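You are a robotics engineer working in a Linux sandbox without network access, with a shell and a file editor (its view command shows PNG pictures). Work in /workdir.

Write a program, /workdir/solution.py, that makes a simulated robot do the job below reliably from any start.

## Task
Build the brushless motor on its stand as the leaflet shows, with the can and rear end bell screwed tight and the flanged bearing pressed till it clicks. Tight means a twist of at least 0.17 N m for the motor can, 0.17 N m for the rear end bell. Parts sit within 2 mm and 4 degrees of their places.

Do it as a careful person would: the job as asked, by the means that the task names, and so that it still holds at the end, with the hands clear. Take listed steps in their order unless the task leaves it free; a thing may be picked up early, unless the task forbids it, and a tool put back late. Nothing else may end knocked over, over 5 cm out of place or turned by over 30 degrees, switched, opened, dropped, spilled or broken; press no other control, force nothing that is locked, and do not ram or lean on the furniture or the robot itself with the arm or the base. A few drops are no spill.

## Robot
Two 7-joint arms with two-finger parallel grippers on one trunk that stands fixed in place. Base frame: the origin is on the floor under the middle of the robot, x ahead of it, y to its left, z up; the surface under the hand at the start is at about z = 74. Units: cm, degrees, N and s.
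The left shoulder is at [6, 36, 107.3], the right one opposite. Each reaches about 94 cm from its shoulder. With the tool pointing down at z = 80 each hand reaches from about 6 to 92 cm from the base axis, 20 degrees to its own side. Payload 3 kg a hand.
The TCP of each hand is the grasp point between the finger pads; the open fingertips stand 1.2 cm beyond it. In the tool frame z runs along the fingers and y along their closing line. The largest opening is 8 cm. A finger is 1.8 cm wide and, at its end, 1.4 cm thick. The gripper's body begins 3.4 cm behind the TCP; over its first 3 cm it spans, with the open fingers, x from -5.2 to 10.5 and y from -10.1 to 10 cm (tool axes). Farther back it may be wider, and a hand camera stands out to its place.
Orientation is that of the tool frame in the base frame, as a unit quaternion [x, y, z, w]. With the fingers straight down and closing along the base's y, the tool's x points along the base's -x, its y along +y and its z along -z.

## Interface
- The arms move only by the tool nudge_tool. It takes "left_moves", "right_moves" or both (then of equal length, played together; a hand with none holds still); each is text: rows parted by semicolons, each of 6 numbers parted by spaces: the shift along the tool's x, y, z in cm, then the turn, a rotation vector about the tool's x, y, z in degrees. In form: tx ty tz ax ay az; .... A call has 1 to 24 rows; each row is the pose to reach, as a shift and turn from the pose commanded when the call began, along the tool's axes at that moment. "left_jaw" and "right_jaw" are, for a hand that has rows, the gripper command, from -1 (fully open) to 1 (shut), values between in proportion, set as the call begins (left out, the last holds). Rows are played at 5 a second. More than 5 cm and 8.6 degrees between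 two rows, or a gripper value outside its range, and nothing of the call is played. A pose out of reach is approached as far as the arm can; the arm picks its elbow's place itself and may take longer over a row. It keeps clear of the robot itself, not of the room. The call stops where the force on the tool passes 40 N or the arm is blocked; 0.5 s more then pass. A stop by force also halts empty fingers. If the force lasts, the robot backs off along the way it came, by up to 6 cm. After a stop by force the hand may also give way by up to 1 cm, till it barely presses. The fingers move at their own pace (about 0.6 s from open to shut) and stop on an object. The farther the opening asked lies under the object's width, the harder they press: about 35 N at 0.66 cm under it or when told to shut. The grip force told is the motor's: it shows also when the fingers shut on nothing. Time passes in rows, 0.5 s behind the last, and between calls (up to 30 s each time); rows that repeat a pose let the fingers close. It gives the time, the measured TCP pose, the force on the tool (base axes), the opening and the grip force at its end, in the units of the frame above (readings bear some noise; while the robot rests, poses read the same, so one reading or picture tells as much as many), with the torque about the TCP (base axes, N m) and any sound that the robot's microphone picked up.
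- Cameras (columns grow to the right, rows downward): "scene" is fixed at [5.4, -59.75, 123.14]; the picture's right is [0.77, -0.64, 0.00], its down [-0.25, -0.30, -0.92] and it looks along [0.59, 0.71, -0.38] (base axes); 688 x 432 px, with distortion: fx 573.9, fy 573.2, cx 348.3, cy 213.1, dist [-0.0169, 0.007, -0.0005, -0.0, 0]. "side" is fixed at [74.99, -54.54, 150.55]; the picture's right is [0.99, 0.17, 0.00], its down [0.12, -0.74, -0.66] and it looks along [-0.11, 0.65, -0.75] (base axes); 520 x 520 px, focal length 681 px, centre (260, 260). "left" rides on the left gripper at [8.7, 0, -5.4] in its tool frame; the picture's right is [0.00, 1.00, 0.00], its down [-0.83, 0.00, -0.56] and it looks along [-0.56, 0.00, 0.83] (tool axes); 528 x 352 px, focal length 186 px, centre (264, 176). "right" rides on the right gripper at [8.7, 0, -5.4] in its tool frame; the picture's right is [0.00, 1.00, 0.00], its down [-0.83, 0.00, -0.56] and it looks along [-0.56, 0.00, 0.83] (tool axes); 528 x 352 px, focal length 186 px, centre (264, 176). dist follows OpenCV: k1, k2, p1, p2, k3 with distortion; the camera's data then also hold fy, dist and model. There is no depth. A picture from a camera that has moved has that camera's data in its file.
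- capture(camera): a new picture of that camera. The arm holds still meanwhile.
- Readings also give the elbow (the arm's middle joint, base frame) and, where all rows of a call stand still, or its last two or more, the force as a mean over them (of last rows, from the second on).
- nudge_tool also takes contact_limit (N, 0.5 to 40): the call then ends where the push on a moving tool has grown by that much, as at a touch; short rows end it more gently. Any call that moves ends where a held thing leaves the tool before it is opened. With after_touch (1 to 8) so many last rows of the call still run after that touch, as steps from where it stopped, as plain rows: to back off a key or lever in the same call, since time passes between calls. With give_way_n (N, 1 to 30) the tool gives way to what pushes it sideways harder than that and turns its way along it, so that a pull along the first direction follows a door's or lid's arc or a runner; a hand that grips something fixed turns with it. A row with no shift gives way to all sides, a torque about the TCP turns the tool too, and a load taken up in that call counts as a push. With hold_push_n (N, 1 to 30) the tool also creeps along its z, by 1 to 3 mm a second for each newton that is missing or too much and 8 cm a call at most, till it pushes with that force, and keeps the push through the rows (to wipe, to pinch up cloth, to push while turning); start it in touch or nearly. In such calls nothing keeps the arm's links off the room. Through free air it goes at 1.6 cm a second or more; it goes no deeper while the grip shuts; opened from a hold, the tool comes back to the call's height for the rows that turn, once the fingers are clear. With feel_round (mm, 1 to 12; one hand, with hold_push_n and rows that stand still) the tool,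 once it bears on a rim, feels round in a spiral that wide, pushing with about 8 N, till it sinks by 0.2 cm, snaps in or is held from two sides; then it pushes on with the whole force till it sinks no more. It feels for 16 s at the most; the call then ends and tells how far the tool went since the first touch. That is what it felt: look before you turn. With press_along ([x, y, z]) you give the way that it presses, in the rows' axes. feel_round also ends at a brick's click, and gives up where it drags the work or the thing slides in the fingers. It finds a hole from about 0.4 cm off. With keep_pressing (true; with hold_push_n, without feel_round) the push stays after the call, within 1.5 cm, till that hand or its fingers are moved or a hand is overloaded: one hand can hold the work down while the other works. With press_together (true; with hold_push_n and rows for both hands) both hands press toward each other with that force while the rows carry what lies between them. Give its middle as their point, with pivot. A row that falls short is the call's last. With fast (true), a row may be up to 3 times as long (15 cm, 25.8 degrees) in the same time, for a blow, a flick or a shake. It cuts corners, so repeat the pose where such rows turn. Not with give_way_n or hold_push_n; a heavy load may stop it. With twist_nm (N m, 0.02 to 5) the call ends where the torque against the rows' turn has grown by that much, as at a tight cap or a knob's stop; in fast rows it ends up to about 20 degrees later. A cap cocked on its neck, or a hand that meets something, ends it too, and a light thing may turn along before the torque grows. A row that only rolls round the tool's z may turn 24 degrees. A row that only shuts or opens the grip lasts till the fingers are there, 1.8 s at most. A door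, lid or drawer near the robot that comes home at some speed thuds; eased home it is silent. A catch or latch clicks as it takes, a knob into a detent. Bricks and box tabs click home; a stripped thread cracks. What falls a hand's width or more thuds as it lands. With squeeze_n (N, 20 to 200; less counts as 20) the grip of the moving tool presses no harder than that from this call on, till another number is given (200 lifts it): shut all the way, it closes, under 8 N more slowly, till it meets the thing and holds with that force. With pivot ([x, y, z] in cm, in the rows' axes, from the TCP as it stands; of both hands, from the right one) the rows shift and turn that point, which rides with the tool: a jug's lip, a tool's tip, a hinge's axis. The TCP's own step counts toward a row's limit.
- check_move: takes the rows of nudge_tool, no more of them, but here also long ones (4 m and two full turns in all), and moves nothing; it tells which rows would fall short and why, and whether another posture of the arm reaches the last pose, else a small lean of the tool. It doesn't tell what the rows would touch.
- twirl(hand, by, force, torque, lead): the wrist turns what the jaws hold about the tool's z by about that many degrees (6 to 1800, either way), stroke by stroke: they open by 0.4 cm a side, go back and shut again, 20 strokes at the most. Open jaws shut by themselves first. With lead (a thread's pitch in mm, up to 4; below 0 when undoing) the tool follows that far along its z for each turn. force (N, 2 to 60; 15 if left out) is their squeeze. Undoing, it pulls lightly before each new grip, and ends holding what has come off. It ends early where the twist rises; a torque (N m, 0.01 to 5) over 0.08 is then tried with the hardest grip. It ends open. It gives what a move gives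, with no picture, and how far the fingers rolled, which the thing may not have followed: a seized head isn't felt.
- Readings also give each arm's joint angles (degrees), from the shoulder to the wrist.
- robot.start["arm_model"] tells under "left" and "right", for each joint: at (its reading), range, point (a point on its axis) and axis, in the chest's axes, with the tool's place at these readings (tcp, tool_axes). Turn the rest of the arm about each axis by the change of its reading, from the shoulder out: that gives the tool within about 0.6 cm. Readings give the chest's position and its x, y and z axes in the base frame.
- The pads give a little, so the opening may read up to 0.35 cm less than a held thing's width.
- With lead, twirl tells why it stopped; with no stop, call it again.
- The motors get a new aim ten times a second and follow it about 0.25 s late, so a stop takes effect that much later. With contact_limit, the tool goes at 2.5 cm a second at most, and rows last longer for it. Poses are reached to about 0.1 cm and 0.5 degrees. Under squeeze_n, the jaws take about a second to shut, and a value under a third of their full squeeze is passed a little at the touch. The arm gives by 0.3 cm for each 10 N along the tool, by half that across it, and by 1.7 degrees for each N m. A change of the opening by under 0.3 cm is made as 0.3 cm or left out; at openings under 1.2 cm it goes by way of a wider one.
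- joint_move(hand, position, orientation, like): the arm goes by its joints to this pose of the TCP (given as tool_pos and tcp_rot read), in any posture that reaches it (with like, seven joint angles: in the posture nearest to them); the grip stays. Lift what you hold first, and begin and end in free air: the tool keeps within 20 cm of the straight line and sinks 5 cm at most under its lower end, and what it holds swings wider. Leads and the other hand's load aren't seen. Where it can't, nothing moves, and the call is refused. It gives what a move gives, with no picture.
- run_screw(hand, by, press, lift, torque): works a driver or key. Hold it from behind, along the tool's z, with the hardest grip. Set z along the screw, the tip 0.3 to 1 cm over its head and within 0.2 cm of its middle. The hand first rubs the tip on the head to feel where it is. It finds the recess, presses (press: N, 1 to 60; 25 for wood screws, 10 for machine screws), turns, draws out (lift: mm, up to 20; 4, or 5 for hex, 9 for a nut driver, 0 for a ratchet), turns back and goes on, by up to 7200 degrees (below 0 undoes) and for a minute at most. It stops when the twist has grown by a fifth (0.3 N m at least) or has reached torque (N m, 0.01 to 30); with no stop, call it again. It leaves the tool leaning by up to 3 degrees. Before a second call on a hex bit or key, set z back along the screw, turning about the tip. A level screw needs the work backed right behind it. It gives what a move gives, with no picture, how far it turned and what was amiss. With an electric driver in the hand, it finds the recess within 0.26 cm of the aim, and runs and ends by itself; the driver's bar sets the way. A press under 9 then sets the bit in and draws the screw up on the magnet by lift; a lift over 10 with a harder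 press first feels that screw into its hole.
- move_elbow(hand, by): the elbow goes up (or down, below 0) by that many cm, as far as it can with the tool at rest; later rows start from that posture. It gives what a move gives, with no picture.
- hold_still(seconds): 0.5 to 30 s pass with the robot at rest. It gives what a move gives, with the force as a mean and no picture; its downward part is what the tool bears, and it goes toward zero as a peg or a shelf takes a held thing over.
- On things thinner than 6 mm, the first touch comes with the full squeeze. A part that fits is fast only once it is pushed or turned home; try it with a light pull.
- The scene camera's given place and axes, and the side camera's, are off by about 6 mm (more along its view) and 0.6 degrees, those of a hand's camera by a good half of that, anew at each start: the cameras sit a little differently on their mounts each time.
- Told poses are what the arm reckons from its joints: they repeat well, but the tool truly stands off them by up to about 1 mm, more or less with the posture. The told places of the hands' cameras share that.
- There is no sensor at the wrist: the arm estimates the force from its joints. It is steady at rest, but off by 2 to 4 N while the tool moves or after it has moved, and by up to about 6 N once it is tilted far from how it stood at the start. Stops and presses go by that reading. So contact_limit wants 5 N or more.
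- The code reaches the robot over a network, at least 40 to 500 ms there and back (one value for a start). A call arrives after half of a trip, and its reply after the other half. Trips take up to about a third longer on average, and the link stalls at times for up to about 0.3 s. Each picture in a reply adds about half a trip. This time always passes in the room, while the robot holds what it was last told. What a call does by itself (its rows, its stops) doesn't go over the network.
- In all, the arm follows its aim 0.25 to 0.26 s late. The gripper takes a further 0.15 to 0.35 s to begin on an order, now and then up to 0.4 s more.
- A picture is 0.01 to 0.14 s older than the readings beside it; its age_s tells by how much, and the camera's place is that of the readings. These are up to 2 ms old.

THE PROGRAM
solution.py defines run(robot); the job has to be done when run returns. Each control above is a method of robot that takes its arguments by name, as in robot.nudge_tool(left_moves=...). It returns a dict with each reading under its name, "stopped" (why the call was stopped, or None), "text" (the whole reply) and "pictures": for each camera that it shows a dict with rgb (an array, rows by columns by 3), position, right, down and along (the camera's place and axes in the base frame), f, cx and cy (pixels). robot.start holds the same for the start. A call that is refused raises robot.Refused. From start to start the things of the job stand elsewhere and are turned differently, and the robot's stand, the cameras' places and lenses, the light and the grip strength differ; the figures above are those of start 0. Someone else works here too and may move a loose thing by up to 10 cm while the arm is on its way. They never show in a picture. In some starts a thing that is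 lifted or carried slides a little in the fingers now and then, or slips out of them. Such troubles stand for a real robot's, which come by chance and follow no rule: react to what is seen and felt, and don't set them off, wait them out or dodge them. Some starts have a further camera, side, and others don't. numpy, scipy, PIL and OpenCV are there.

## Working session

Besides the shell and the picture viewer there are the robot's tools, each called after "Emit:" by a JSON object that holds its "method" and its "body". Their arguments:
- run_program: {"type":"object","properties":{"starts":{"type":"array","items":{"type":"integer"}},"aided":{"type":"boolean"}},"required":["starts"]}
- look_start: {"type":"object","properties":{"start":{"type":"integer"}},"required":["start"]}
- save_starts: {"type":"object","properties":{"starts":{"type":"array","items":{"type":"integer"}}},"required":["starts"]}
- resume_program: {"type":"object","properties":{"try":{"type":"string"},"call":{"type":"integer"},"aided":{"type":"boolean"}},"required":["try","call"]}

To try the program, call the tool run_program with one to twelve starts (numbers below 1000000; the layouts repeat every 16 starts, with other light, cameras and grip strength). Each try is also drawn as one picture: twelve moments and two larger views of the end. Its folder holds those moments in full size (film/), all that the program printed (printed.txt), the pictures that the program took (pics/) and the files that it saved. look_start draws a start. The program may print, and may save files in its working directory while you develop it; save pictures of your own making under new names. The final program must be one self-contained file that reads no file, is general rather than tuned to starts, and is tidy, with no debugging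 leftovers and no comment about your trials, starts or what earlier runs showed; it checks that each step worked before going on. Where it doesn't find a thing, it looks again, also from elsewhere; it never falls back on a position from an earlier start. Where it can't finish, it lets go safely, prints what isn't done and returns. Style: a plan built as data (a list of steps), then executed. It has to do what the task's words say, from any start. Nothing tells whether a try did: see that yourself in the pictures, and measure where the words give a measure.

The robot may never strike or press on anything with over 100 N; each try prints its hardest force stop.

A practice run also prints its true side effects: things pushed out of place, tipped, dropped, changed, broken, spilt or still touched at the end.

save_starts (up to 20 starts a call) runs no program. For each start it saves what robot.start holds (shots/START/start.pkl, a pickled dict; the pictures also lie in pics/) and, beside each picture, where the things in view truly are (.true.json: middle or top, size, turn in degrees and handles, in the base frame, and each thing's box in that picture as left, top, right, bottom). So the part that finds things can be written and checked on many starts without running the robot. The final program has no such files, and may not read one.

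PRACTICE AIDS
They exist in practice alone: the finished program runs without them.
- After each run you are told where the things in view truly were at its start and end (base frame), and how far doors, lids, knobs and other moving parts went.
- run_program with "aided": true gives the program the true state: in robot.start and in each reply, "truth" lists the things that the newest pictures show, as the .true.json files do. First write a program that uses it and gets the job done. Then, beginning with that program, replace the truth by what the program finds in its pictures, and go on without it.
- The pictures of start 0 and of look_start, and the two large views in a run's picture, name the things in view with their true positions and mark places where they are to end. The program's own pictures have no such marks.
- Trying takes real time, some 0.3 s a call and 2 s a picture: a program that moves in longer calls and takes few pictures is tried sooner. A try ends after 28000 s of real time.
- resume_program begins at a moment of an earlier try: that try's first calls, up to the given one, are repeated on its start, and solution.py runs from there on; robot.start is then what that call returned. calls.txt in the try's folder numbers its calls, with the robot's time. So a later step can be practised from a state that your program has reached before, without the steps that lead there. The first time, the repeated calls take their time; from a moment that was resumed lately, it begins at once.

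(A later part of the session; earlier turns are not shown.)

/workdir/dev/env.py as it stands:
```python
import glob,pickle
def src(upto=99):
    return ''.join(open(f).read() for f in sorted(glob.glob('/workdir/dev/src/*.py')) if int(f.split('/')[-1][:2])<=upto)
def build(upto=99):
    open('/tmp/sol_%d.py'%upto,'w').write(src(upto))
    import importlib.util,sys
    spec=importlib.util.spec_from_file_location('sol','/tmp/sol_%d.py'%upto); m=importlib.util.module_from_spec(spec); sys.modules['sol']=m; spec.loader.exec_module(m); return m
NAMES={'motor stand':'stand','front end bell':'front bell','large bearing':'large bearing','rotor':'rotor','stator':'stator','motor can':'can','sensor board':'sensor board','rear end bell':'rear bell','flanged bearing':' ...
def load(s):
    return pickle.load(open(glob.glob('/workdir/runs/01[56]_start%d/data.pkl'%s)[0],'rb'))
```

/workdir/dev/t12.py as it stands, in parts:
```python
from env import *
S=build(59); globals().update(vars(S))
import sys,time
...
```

```bash
cd /workdir/dev; sed -i 's/^S=build(59); globals().update(vars(S))/S=build(59); globals().update({k:v for k,v in vars(S).items() if k[:2]!="__"})/' t12.py
cat > all12.sh <<'E'
export OMP_NUM_THREADS=1 OPENBLAS_NUM_THREADS=1; (python t12.py 0 1 2 3 4 5 6 7 > /tmp/o1 2>&1 & sleep 1; python t12.py 8 9 10 11 12 13 14 15 > /tmp/o2 2>&1; wait); cat /tmp/o1 /tmp/o2
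E
sh all12.sh
```

```text
== 0 stand [48.2 -5.7 76.7] [0. 0.]
   large bearing [66.8 21.5 75.7] [-0. -0.  1.] STAGE left pitch 0 pick lean 0 yaw -22 -> [65.5 13.  75.1] lean 0 yaw -40 axis z 1.0
   large bearing [65.5 13.  75.1] [0. 0. 1.] STAGE left pitch 0 pick lean 0 yaw -36 -> [65.5 13.  75.1] lean 0 yaw -40 axis z 1.0
   large bearing [65.5 13.  75.1] [0. 0. 1.] STAGE left pitch 0 pick lean 0 yaw -40 -> [65.5 13.  75.1] lean 0 yaw -40 axis z 1.0
   large bearing NO PLAN
   can [ 78.6 -16.1  76.5] [-0.3  1.   0. ] STAGE None
   can NO PLAN
   rear bell left pitch 0 pick lean 12 yaw 3 -> [48.2 -5.7 85.8] lean 0 yaw -1 axis z 1.0
   flanged bearing [ 58.2 -12.7  75.7] [ 0. -0.  1.] STAGE left pitch 0 pick lean 0 yaw 4 -> [66.  -4.  75.1] lean 0 yaw -0 axis z 1.0
   flanged bearing [66.  -4.  75.1] [0. 0. 1.] STAGE left pitch 0 pick lean 0 yaw -3 -> [66.  -4.  75.1] lean 0 yaw -0 axis z 1.0
   flanged bearing [66.  -4.  75.1] [0. 0. 1.] STAGE left pitch 0 pick lean 0 yaw -0 -> [66.  -4.  75.1] lean 0 yaw -0 axis z 1.0
   flanged bearing NO PLAN
   t 40.8
== 1 stand [58.   0.6 76.7] [0. 0.]
   large bearing [54.8 10.7 75.7] [-0. -0.  1.] STAGE right pitch 0 pick lean 0 yaw 63 -> [45.3 10.6 75.1] lean 0 yaw 60 axis z 1.0
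   large bearing [45.3 10.6 75.1] [0. 0. 1.] STAGE right pitch 15 pick lean 15 yaw 120 -> [45.3 10.6 75.1] lean 15 yaw 120 axis z 1.0
   large bearing [45.3 10.6 75.1] [-0.  0.  1.] STAGE right pitch 15 pick lean 15 yaw 125 -> [45.3 10.6 75.1] lean 15 yaw 120 axis z 1.0
   large bearing NO PLAN
   can [ 60.4 -15.3  77.2] [ 0. -1.  0.] STAGE right pitch 60 pick lean 29 yaw 93 -> [ 49.8 -14.8  77.9] lean 60 yaw 120 axis z 1.0
   flanged bearing [ 45.9 -23.4  75.7] [0. 0. 1.] STAGE left pitch 0 pick lean 0 yaw -138 -> [ 38.  -23.6  75.1] lean 0 yaw -140 axis z 1.0
   flanged bearing [ 38.  -23.6  75.1] [0. 0. 1.] STAGE left pitch 0 pick lean 0 yaw -65 -> [ 38.  -23.6  75.1] lean 0 yaw -60 axis z 1.0
   flanged bearing [ 38.  -23.6  75.1] [0. 0. 1.] STAGE left pitch 0 pick lean 0 yaw -60 -> [ 38.  -23.6  75.1] lean 0 yaw -60 axis z 1.0
   flanged bearing NO PLAN
   t 44.8
== 2 stand [64.2  1.4 76.7] [0. 0.]
   front bell [81.6 17.3 75.4] [ 0.3 -0.   1. ] STAGE left pitch 30 pick lean 14 yaw -181 -> [76.9 12.8 75.5] lean 30 yaw -120 axis z 1.0
   large bearing [74.6 25.6 75.6] [-0. -0.  1.] STAGE left pitch 0 pick lean 0 yaw -142 -> [73.  17.1 75.1] lean 0 yaw -140 axis z 1.0
   large bearing [73.  17.1 75.1] [0. 0. 1.] STAGE left pitch 0 pick lean 0 yaw -140 -> [73.  17.1 75.1] lean 0 yaw -140 axis z 1.0
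   large bearing [73.  17.1 75.1] [0. 0. 1.] STAGE left pitch 0 pick lean 0 yaw 40 -> [73.  17.1 75.1] lean 0 yaw 40 axis z 1.0
   large bearing NO PLAN
   can [88.2 -3.5 76.3] [ 0.8  0.7 -0. ] STAGE None
   can NO PLAN
   flanged bearing [64.7 -8.3 75.6] [0. 0. 1.] STAGE left pitch 15 pick lean 15 yaw -132 -> [76.9 12.8 75.1] lean 15 yaw -140 axis z 1.0
   flanged bearing [76.9 12.8 75.1] [0. 0. 1.] STAGE left pitch 0 pick lean 0 yaw -157 -> [76.9 12.8 75.1] lean 0 yaw -160 axis z 1.0
   flanged bearing [76.9 12.8 75.1] [0. 0. 1.] STAGE left pitch 0 pick lean 0 yaw -157 -> [76.9 12.8 75.1] lean 0 yaw -160 axis z 1.0
   flanged bearing NO PLAN
   t 31.1
== 3 stand [59.5 -8.  76.7] [0. 0.]
   large bearing [77.7 27.1 75.6] [-0. -0.  1.] STAGE left pitch 0 pick lean 0 yaw -180 -> [76.2 18.6 75.1] lean 0 yaw -180 axis z 1.0
   large bearing [76.2 18.6 75.1] [0. 0. 1.] STAGE left pitch 0 pick lean 0 yaw -42 -> [76.2 18.6 75.1] lean 0 yaw -40 axis z 1.0
   large bearing [76.2 18.6 75.1] [0. 0. 1.] STAGE left pitch 0 pick lean 0 yaw -40 -> [76.2 18.6 75.1] lean 0 yaw -40 axis z 1.0
   large bearing NO PLAN
   can [60.8 13.5 77.2] [0.7 0.7 0. ] STAGE left pitch 60 pick lean 31 yaw -136 -> [60.3 14.2 77.9] lean 60 yaw -120 axis z 1.0
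   rear bell [85.3 -9.2 75.4] [ 0.2 -0.1  1. ] STAGE right pitch 30 pick lean 18 yaw 185 -> [72.4  5.8 75.6] lean 30 yaw 160 axis z 1.0
   flanged bearing [68.5 -7.  75.6] [ 0. -0.  1.] STAGE right pitch 15 pick lean 15 yaw -46 -> [68.4  5.8 75.1] lean 15 yaw -60 axis z 1.0
   flanged bearing [68.4  5.8 75.1] [ 0. -0.  1.] STAGE left pitch 0 pick lean 0 yaw -56 -> [68.4  5.8 75.1] lean 0 yaw -60 axis z 1.0
   flanged bearing [68.4  5.8 75.1] [0. 0. 1.] STAGE left pitch 0 pick lean 0 yaw -44 -> [68.4  5.8 75.1] lean 0 yaw -40 axis z 1.0
   flanged bearing NO PLAN
   t 35.3
== 4 stand [50.2 -9.  76.7] [0. 0.]
   large bearing [67.8 25.2 75.7] [-0. -0.  1.] STAGE left pitch 0 pick lean 0 yaw -178 -> [66.1 16.7 75.1] lean 0 yaw -180 axis z 1.0
   large bearing [66.1 16.7 75.1] [0. 0. 1.] STAGE left pitch 0 pick lean 0 yaw -177 -> [66.1 16.7 75.1] lean 0 yaw -180 axis z 1.0
   large bearing [66.1 16.7 75.1] [0. 0. 1.] STAGE left pitch 0 pick lean 0 yaw 40 -> [66.1 16.7 75.1] lean 0 yaw 40 axis z 1.0
   large bearing NO PLAN
   can [76.4 23.5 76.8] [ 0.9  0.3 -0.2] STAGE left pitch 90 pick lean 13 yaw 17 -> [70.1 16.6 77.2] lean 0 yaw 60 axis z 0.0
   can [70.1 16.6 77.2] [0.5 0.9 0. ] STAGE left pitch 60 pick lean 30 yaw -120 -> [70.1 16.6 77.9] lean 60 yaw -120 axis z 1.0
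   rear bell [75.4  6.7 75.4] [ 0.2 -0.   1. ] STAGE left pitch 15 pick lean 2 yaw -4 -> [70.   3.9 75.6] lean 15 yaw 20 axis z 1.0
   flanged bearing [57.8 -8.7 75.7] [-0.  0.  1.] STAGE left pitch 15 pick lean 15 yaw -181 -> [61.9 -0.3 75.1] lean 15 yaw -180 axis z 1.0
   flanged bearing [61.9 -0.3 75.1] [ 0. -0.  1.] STAGE left pitch 0 pick lean 0 yaw -140 -> [61.9 -0.3 75.1] lean 0 yaw -140 axis z 1.0
   flanged bearing [61.9 -0.3 75.1] [0. 0. 1.] STAGE left pitch 0 pick lean 0 yaw -139 -> [61.9 -0.3 75.1] lean 0 yaw -140 axis z 1.0
   flanged bearing NO PLAN
   t 58.9
== 5 stand [75.7  7.4 76.7] [ 0. inf]
   large bearing [77.8 24.5 75.7] [-0. -0.  1.] STAGE left pitch 0 pick lean 0 yaw 6 -> [60.7  7.1 75.1] lean 0 yaw 0 axis z 1.0
   large bearing [60.7  7.1 75.1] [0. 0. 1.] STAGE right pitch 0 pick lean 0 yaw 105 -> [60.7  7.1 75.1] lean 0 yaw 100 axis z 1.0
   large bearing [60.7  7.1 75.1] [0. 0. 1.] STAGE right pitch 0 pick lean 0 yaw 100 -> [60.7  7.1 75.1] lean 0 yaw 100 axis z 1.0
   large bearing NO PLAN
   can [89.4 24.2 76.4] [ 0.4 -0.9  0. ] STAGE None
   can NO PLAN
   sensor board [78.6 -9.5 76. ] [ 0. -0.  1.] STAGE None
   sensor board NO PLAN
   flanged bearing [69.1 -9.8 75.7] [-0.  0.  1.] STAGE right pitch 0 pick lean 0 yaw 118 -> [61.  -5.7 75.1] lean 0 yaw 120 axis z 1.0
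   flanged bearing [61.  -5.7 75.1] [0. 0. 1.] STAGE left pitch 0 pick lean 0 yaw -58 -> [61.  -5.7 75.1] lean 0 yaw -60 axis z 1.0
   flanged bearing [61.  -5.7 75.1] [0. 0. 1.] STAGE left pitch 0 pick lean 0 yaw -60 -> [61.  -5.7 75.1] lean 0 yaw -60 axis z 1.0
   flanged bearing NO PLAN
   t 51.9
== 6 stand [66.6 -1.3 76.6] [0. 0.]
   large bearing [73.9 14.8 75.6] [-0. -0.  1.] STAGE left pitch 0 pick lean 0 yaw -16 -> [ 56.1 -14.8  75.1] lean 0 yaw -20 axis z 1.0
   large bearing [ 56.1 -14.8  75.1] [0. 0. 1.] STAGE left pitch 0 pick lean 0 yaw -142 -> [ 56.1 -14.8  75.1] lean 0 yaw -140 axis z 1.0
   large bearing [ 56.1 -14.8  75.1] [0. 0. 1.] STAGE left pitch 0 pick lean 0 yaw -140 -> [ 56.1 -14.8  75.1] lean 0 yaw -140 axis z 1.0
   large bearing NO PLAN
   stator [82.6 -7.8 75.9] [ 1. -0. -0.] STAGE right pitch 105 pick lean 14 yaw -1 -> [ 56.1 -14.8  76.7] lean 15 yaw 120 axis z -0.0
   stator [ 56.1 -14.8  76.7] [-0.5  0.9 -0. ] STAGE right pitch 120 pick lean 30 yaw 120 -> [ 56.1 -14.8  77.1] lean 60 yaw 120 axis z -1.0
   can [56.7  4.9 77.2] [1.  0.1 0. ] STAGE left pitch 90 pick lean 1 yaw 7 -> [ 56.2 -10.5  77.2] lean 0 yaw -40 axis z 0.0
   can [ 56.2 -10.5  77.2] [ 0.8 -0.6  0. ] STAGE right pitch 45 pick lean 45 yaw -40 -> [ 56.1 -14.8  77.9] lean 45 yaw 80 axis z 1.0
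   flanged bearing [ 64.1 -19.1  75.6] [ 0. -0.  1.] STAGE right pitch 15 pick lean 15 yaw 41 -> [ 56.1 -19.   75.1] lean 15 yaw 40 axis z 1.0
   flanged bearing [ 56.1 -19.   75.1] [-0. -0.  1.] STAGE left pitch 0 pick lean 0 yaw -156 -> [ 56.1 -19.   75.1] lean 0 yaw -160 axis z 1.0
   flanged bearing [ 56.1 -19.   75.1] [0. 0. 1.] STAGE left pitch 0 pick lean 0 yaw -144 -> [ 56.1 -19.   75.1] lean 0 yaw -140 axis z 1.0
   flanged bearing NO PLAN
   t 71.4
== 7 stand [80.3 -6.1 76.7] [inf inf]
  stand right pitch 15 pick lean 15 yaw 40 -> [76.5 -8.3 76.7] lean 15 yaw 40 axis z 1.0
   large bearing [76.2 15.3 75.7] [-0. -0.  1.] STAGE left pitch 0 pick lean 0 yaw -136 -> [58.7 -6.  75.1] lean 0 yaw -140 axis z 1.0
   large bearing [58.7 -6.  75.1] [0. 0. 1.] STAGE left pitch 0 pick lean 0 yaw -116 -> [58.7 -6.  75.1] lean 0 yaw -120 axis z 1.0
   large bearing [58.7 -6.  75.1] [0. 0. 1.] STAGE left pitch 0 pick lean 0 yaw -120 -> [58.7 -6.  75.1] lean 0 yaw -120 axis z 1.0
   large bearing NO PLAN
   stator [84.1 14.9 76.8] [ 0.3 -0.   1. ] STAGE left pitch 30 pick lean 12 yaw -181 -> [ 58.7 -10.2  77. ] lean 30 yaw -160 axis z 1.0
   can [58.2  6.9 77.2] [0.3 1.  0. ] STAGE left pitch 60 pick lean 29 yaw -106 -> [58.7 11.  77.9] lean 60 yaw -100 axis z 1.0
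   flanged bearing [ 66.7 -18.7  75.6] [ 0. -0.  1.] STAGE right pitch 0 pick lean 0 yaw 55 -> [ 62.7 -10.2  75.1] lean 0 yaw 60 axis z 1.0
   flanged bearing [ 62.7 -10.2  75.1] [0. 0. 1.] STAGE left pitch 0 pick lean 0 yaw -123 -> [ 62.7 -10.2  75.1] lean 0 yaw -120 axis z 1.0
   flanged bearing [ 62.7 -10.2  75.1] [0. 0. 1.] STAGE left pitch 0 pick lean 0 yaw -120 -> [ 62.7 -10.2  75.1] lean 0 yaw -120 axis z 1.0
   flanged bearing NO PLAN
   t 48.3
== 8 stand [55.4 -4.2 76.7] [0. 0.]
   front bell [80.6  8.  75.3] [0.2 0.  1. ] STAGE left pitch 30 pick lean 17 yaw -170 -> [70.3 -9.9 75.6] lean 30 yaw -160 axis z 1.0
   large bearing [71.4 16.2 75.7] [-0. -0.  1.] STAGE left pitch 0 pick lean 0 yaw -143 -> [69.6 -5.7 75.1] lean 0 yaw -140 axis z 1.0
   large bearing [69.6 -5.7 75.1] [0. 0. 1.] STAGE right pitch 0 pick lean 0 yaw 38 -> [69.6 -5.7 75.1] lean 0 yaw 40 axis z 1.0
   large bearing [69.6 -5.7 75.1] [0. 0. 1.] STAGE right pitch 0 pick lean 0 yaw 40 -> [69.6 -5.7 75.1] lean 0 yaw 40 axis z 1.0
   large bearing NO PLAN
   can [70.8  4.8 77.2] [-0.6 -0.8  0. ] STAGE right pitch 60 pick lean 30 yaw 48 -> [72.1  3.3 77.9] lean 60 yaw -80 axis z 1.0
   flanged bearing [ 67.8 -19.   75.7] [0. 0. 1.] STAGE right pitch 0 pick lean 0 yaw 44 -> [70.3 -9.9 75.1] lean 0 yaw 40 axis z 1.0
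   flanged bearing [70.3 -9.9 75.1] [0. 0. 1.] STAGE right pitch 0 pick lean 0 yaw 38 -> [70.3 -9.9 75.1] lean 0 yaw 40 axis z 1.0
   flanged bearing [70.3 -9.9 75.1] [0. 0. 1.] STAGE right pitch 0 pick lean 0 yaw 40 -> [70.3 -9.9 75.1] lean 0 yaw 40 axis z 1.0
   flanged bearing NO PLAN
   t 44.2
== 9 stand [46.7 -5.8 76.8] [0.  0.1]
   large bearing [69.1 20.5 75.7] [-0. -0.  1.] STAGE left pitch 0 pick lean 0 yaw -122 -> [60.5  0.2 75.1] lean 0 yaw -120 axis z 1.0
   large bearing [60.5  0.2 75.1] [0. 0. 1.] STAGE right pitch 0 pick lean 0 yaw 119 -> [60.5  0.2 75.1] lean 0 yaw 120 axis z 1.0
   large bearing [60.5  0.2 75.1] [0. 0. 1.] STAGE right pitch 0 pick lean 0 yaw 120 -> [60.5  0.2 75.1] lean 0 yaw 120 axis z 1.0
   large bearing NO PLAN
   can [73.6  1.2 77.1] [ 0.9 -0.1 -0.3] STAGE left pitch 105 pick lean 11 yaw -2 -> [69.   3.3 77.3] lean 15 yaw -80 axis z 0.0
   can [69.   3.3 77.3] [ 0.2 -1.   0. ] STAGE right pitch 60 pick lean 30 yaw 100 -> [68.4 -0.9 77.9] lean 60 yaw 140 axis z 1.0
   flanged bearing [ 54.7 -11.8  75.7] [0. 0. 1.] STAGE right pitch 15 pick lean 15 yaw 12 -> [63.8 -4.6 75.1] lean 15 yaw 20 axis z 1.0
   flanged bearing [63.8 -4.6 75.1] [0. 0. 1.] STAGE left pitch 0 pick lean 0 yaw -61 -> [63.8 -4.6 75.1] lean 0 yaw -60 axis z 1.0
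   flanged bearing [63.8 -4.6 75.1] [0. 0. 1.] STAGE left pitch 0 pick lean 0 yaw -58 -> [63.8 -4.6 75.1] lean 0 yaw -60 axis z 1.0
   flanged bearing NO PLAN
   t 51.8
== 10 stand [73.2  5.1 76.7] [0.  0.6]
   large bearing [75.4 30.4 75.7] [-0. -0.  1.] STAGE left pitch 0 pick lean 0 yaw -177 -> [72.9 22.1 75.1] lean 0 yaw -180 axis z 1.0
   large bearing [72.9 22.1 75.1] [0. 0. 1.] STAGE left pitch 0 pick lean 0 yaw 22 -> [72.9 22.1 75.1] lean 0 yaw 20 axis z 1.0
   large bearing [72.9 22.1 75.1] [0. 0. 1.] STAGE left pitch 0 pick lean 0 yaw 20 -> [72.9 22.1 75.1] lean 0 yaw 20 axis z 1.0
   large bearing NO PLAN
   stator [68.8 40.  76. ] [-0. -1.  0.] STAGE left pitch 120 pick lean 31 yaw -91 -> [62.  32.  77.1] lean 60 yaw -100 axis z -1.0
   can [80.6 23.2 77.2] [ 0.1 -1.   0. ] STAGE left pitch 90 pick lean 10 yaw -86 -> [62.  32.  77.3] lean 0 yaw -100 axis z 0.0
   can [62.  32.  77.3] [-0.2 -1.   0. ] STAGE left pitch 45 pick lean 45 yaw -100 -> [62.  32.  77.9] lean 45 yaw -100 axis z 1.0
   flanged bearing [61.9 -2.3 75.7] [ 0. -0.  1.] STAGE right pitch 0 pick lean 0 yaw 42 -> [58.9  6.7 75.1] lean 0 yaw 40 axis z 1.0
   flanged bearing [58.9  6.7 75.1] [0. 0. 1.] STAGE right pitch 0 pick lean 0 yaw -5 -> [58.9  6.7 75.1] lean 0 yaw 0 axis z 1.0
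   flanged bearing [58.9  6.7 75.1] [0. 0. 1.] STAGE right pitch 0 pick lean 0 yaw 0 -> [58.9  6.7 75.1] lean 0 yaw 0 axis z 1.0
   flanged bearing NO PLAN
   t 44.4
== 11 stand [67.3 -3.3 76.7] [0. 0.]
   front bell left pitch 0 pick lean 17 yaw -87 -> [67.3 -3.3 78.8] lean 0 yaw -1 axis z 1.0
   large bearing [72.3 12.2 75.7] [-0. -0.  1.] STAGE left pitch 15 pick lean 15 yaw 36 -> [62.7 12.  75.1] lean 15 yaw 40 axis z 1.0
   large bearing [62.7 12.  75.1] [ 0. -0.  1.] STAGE right pitch 0 pick lean 0 yaw 60 -> [62.7 12.  75.1] lean 0 yaw 60 axis z 1.0
   large bearing [62.7 12.  75.1] [0. 0. 1.] STAGE right pitch 0 pick lean 0 yaw 53 -> [62.7 12.  75.1] lean 0 yaw 60 axis z 1.0
   large bearing NO PLAN
   can [ 68.8 -14.2  77.3] [-1.  -0.3  0. ] STAGE left pitch 60 pick lean 29 yaw 17 -> [54.7 11.8 77.9] lean 60 yaw 20 axis z 1.0
   flanged bearing [ 63.5 -22.   75.7] [0. 0. 1.] STAGE right pitch 15 pick lean 15 yaw 35 -> [ 55.4 -17.9  75.1] lean 15 yaw 40 axis z 1.0
   flanged bearing [ 55.4 -17.9  75.1] [ 0. -0.  1.] STAGE left pitch 0 pick lean 0 yaw 23 -> [ 55.4 -17.9  75.1] lean 0 yaw 20 axis z 1.0
   flanged bearing [ 55.4 -17.9  75.1] [0. 0. 1.] STAGE left pitch 0 pick lean 0 yaw 24 -> [ 55.4 -17.9  75.1] lean 0 yaw 20 axis z 1.0
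   flanged bearing NO PLAN
   t 53.7
== 12 stand [78.9 11.6 76.7] [0.2 inf]
   large bearing [74.9 21.9 75.7] [-0. -0.  1.] STAGE left pitch 0 pick lean 0 yaw -12 -> [71.7  0.9 75.1] lean 0 yaw 0 axis z 1.0
   large bearing [71.7  0.9 75.1] [0. 0. 1.] STAGE left pitch 0 pick lean 0 yaw -59 -> [71.7  0.9 75.1] lean 0 yaw -60 axis z 1.0
   large bearing [71.7  0.9 75.1] [0. 0. 1.] STAGE left pitch 0 pick lean 0 yaw -60 -> [71.7  0.9 75.1] lean 0 yaw -60 axis z 1.0
   large bearing NO PLAN
   can [61.3  2.6 77.2] [ 1.  -0.3  0. ] STAGE right pitch 60 pick lean 28 yaw 164 -> [60.   6.1 77.9] lean 60 yaw 160 axis z 1.0
   sensor board [ 72.2 -12.   76. ] [ 0. -0.  1.] STAGE None
   sensor board NO PLAN
   flanged bearing [ 62.7 -11.2  75.7] [-0. -0.  1.] STAGE left pitch 0 pick lean 0 yaw -37 -> [ 54.7 -10.5  75.1] lean 0 yaw -40 axis z 1.0
   flanged bearing [ 54.7 -10.5  75.1] [0. 0. 1.] STAGE left pitch 0 pick lean 0 yaw -59 -> [ 54.7 -10.5  75.1] lean 0 yaw -60 axis z 1.0
   flanged bearing [ 54.7 -10.5  75.1] [0. 0. 1.] STAGE left pitch 0 pick lean 0 yaw -60 -> [ 54.7 -10.5  75.1] lean 0 yaw -60 axis z 1.0
   flanged bearing NO PLAN
   t 49.0
== 13 stand [58.2 31.4 76.7] [ 0. inf]
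   large bearing [69.9 32.8 75.7] [-0. -0.  1.] STAGE left pitch 0 pick lean 0 yaw -115 -> [68.3 10.9 75.1] lean 0 yaw -120 axis z 1.0
   large bearing [68.3 10.9 75.1] [0. 0. 1.] STAGE left pitch 0 pick lean 0 yaw -56 -> [68.3 10.9 75.1] lean 0 yaw -60 axis z 1.0
   large bearing [68.3 10.9 75.1] [0. 0. 1.] STAGE left pitch 0 pick lean 0 yaw -60 -> [68.3 10.9 75.1] lean 0 yaw -60 axis z 1.0
   large bearing NO PLAN
   can [80.6 10.3 77.2] [-0.9  0.4  0.1] STAGE left pitch 60 pick lean 28 yaw -22 -> [75.4 16.5 77.9] lean 60 yaw -120 axis z 1.0
   sensor board [76.1 -0.7 75.9] [0. 0. 1.] STAGE None
   sensor board NO PLAN
   flanged bearing [66.7 -2.4 75.5] [ 0. -0.  1.] STAGE left pitch 0 pick lean 0 yaw -124 -> [66.7 -2.4 75.1] lean 0 yaw -120 axis z 1.0
   flanged bearing [66.7 -2.4 75.1] [0. 0. 1.] STAGE left pitch 0 pick lean 0 yaw -81 -> [66.7 -2.4 75.1] lean 0 yaw -80 axis z 1.0
   flanged bearing [66.7 -2.4 75.1] [0. 0. 1.] STAGE left pitch 0 pick lean 0 yaw -80 -> [66.7 -2.4 75.1] lean 0 yaw -80 axis z 1.0
   flanged bearing NO PLAN
   t 43.4
== 14 stand [52.9 16.  76.7] [0. 0.]
   large bearing [70.1 16.  75.6] [-0. -0.  1.] STAGE left pitch 0 pick lean 0 yaw -184 -> [69.  -1.  75.1] lean 0 yaw -180 axis z 1.0
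   large bearing [69.  -1.  75.1] [0. 0. 1.] STAGE left pitch 0 pick lean 0 yaw 3 -> [69.  -1.  75.1] lean 0 yaw -0 axis z 1.0
   large bearing [69.  -1.  75.1] [0. 0. 1.] STAGE left pitch 0 pick lean 0 yaw -0 -> [69.  -1.  75.1] lean 0 yaw -0 axis z 1.0
   large bearing NO PLAN
   can [52.7  3.3 77.2] [0.7 0.7 0. ] STAGE left pitch 60 pick lean 34 yaw -127 -> [53.  -1.3 77.9] lean 60 yaw -120 axis z 1.0
   rear bell [ 78.6 -14.2  75.4] [ 0.2 -0.   1. ] STAGE right pitch 15 pick lean 2 yaw -1 -> [73.1 -5.2 75.6] lean 15 yaw -20 axis z 1.0
   flanged bearing [ 61.4 -18.2  75.6] [0. 0. 1.] STAGE right pitch 15 pick lean 15 yaw 41 -> [ 53.3 -18.3  75.1] lean 15 yaw 40 axis z 1.0
   flanged bearing [ 53.3 -18.3  75.1] [-0. -0.  1.] STAGE left pitch 0 pick lean 0 yaw 15 -> [ 53.3 -18.3  75.1] lean 0 yaw 20 axis z 1.0
   flanged bearing [ 53.3 -18.3  75.1] [0. 0. 1.] STAGE left pitch 0 pick lean 0 yaw 24 -> [ 53.3 -18.3  75.1] lean 0 yaw 20 axis z 1.0
   flanged bearing NO PLAN
   t 47.9
== 15 stand [59.4 -1.7 76.7] [0. 0.]
   large bearing [70.  14.3 75.7] [-0. -0.  1.] STAGE left pitch 0 pick lean 0 yaw 6 -> [ 52.  -15.2  75.1] lean 0 yaw 0 axis z 1.0
   large bearing [ 52.  -15.2  75.1] [0. 0. 1.] STAGE left pitch 0 pick lean 0 yaw -97 -> [ 52.  -15.2  75.1] lean 0 yaw -100 axis z 1.0
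   large bearing [ 52.  -15.2  75.1] [0. 0. 1.] STAGE left pitch 0 pick lean 0 yaw -100 -> [ 52.  -15.2  75.1] lean 0 yaw -100 axis z 1.0
   large bearing NO PLAN
   can [71.2 -0.  77.3] [-0.8 -0.6  0. ] STAGE right pitch 60 pick lean 34 yaw 32 -> [72.2 -7.  77.9] lean 60 yaw -80 axis z 1.0
   flanged bearing [ 60.  -19.6  75.6] [0. 0. 1.] STAGE right pitch 15 pick lean 15 yaw 58 -> [ 52.  -19.4  75.1] lean 15 yaw 60 axis z 1.0
   flanged bearing [ 52.  -19.4  75.1] [0. 0. 1.] STAGE left pitch 0 pick lean 0 yaw -102 -> [ 52.  -19.4  75.1] lean 0 yaw -100 axis z 1.0
   flanged bearing [ 52.  -19.4  75.1] [0. 0. 1.] STAGE left pitch 0 pick lean 0 yaw -102 -> [ 52.  -19.4  75.1] lean 0 yaw -100 axis z 1.0
   flanged bearing NO PLAN
   t 55.6
```

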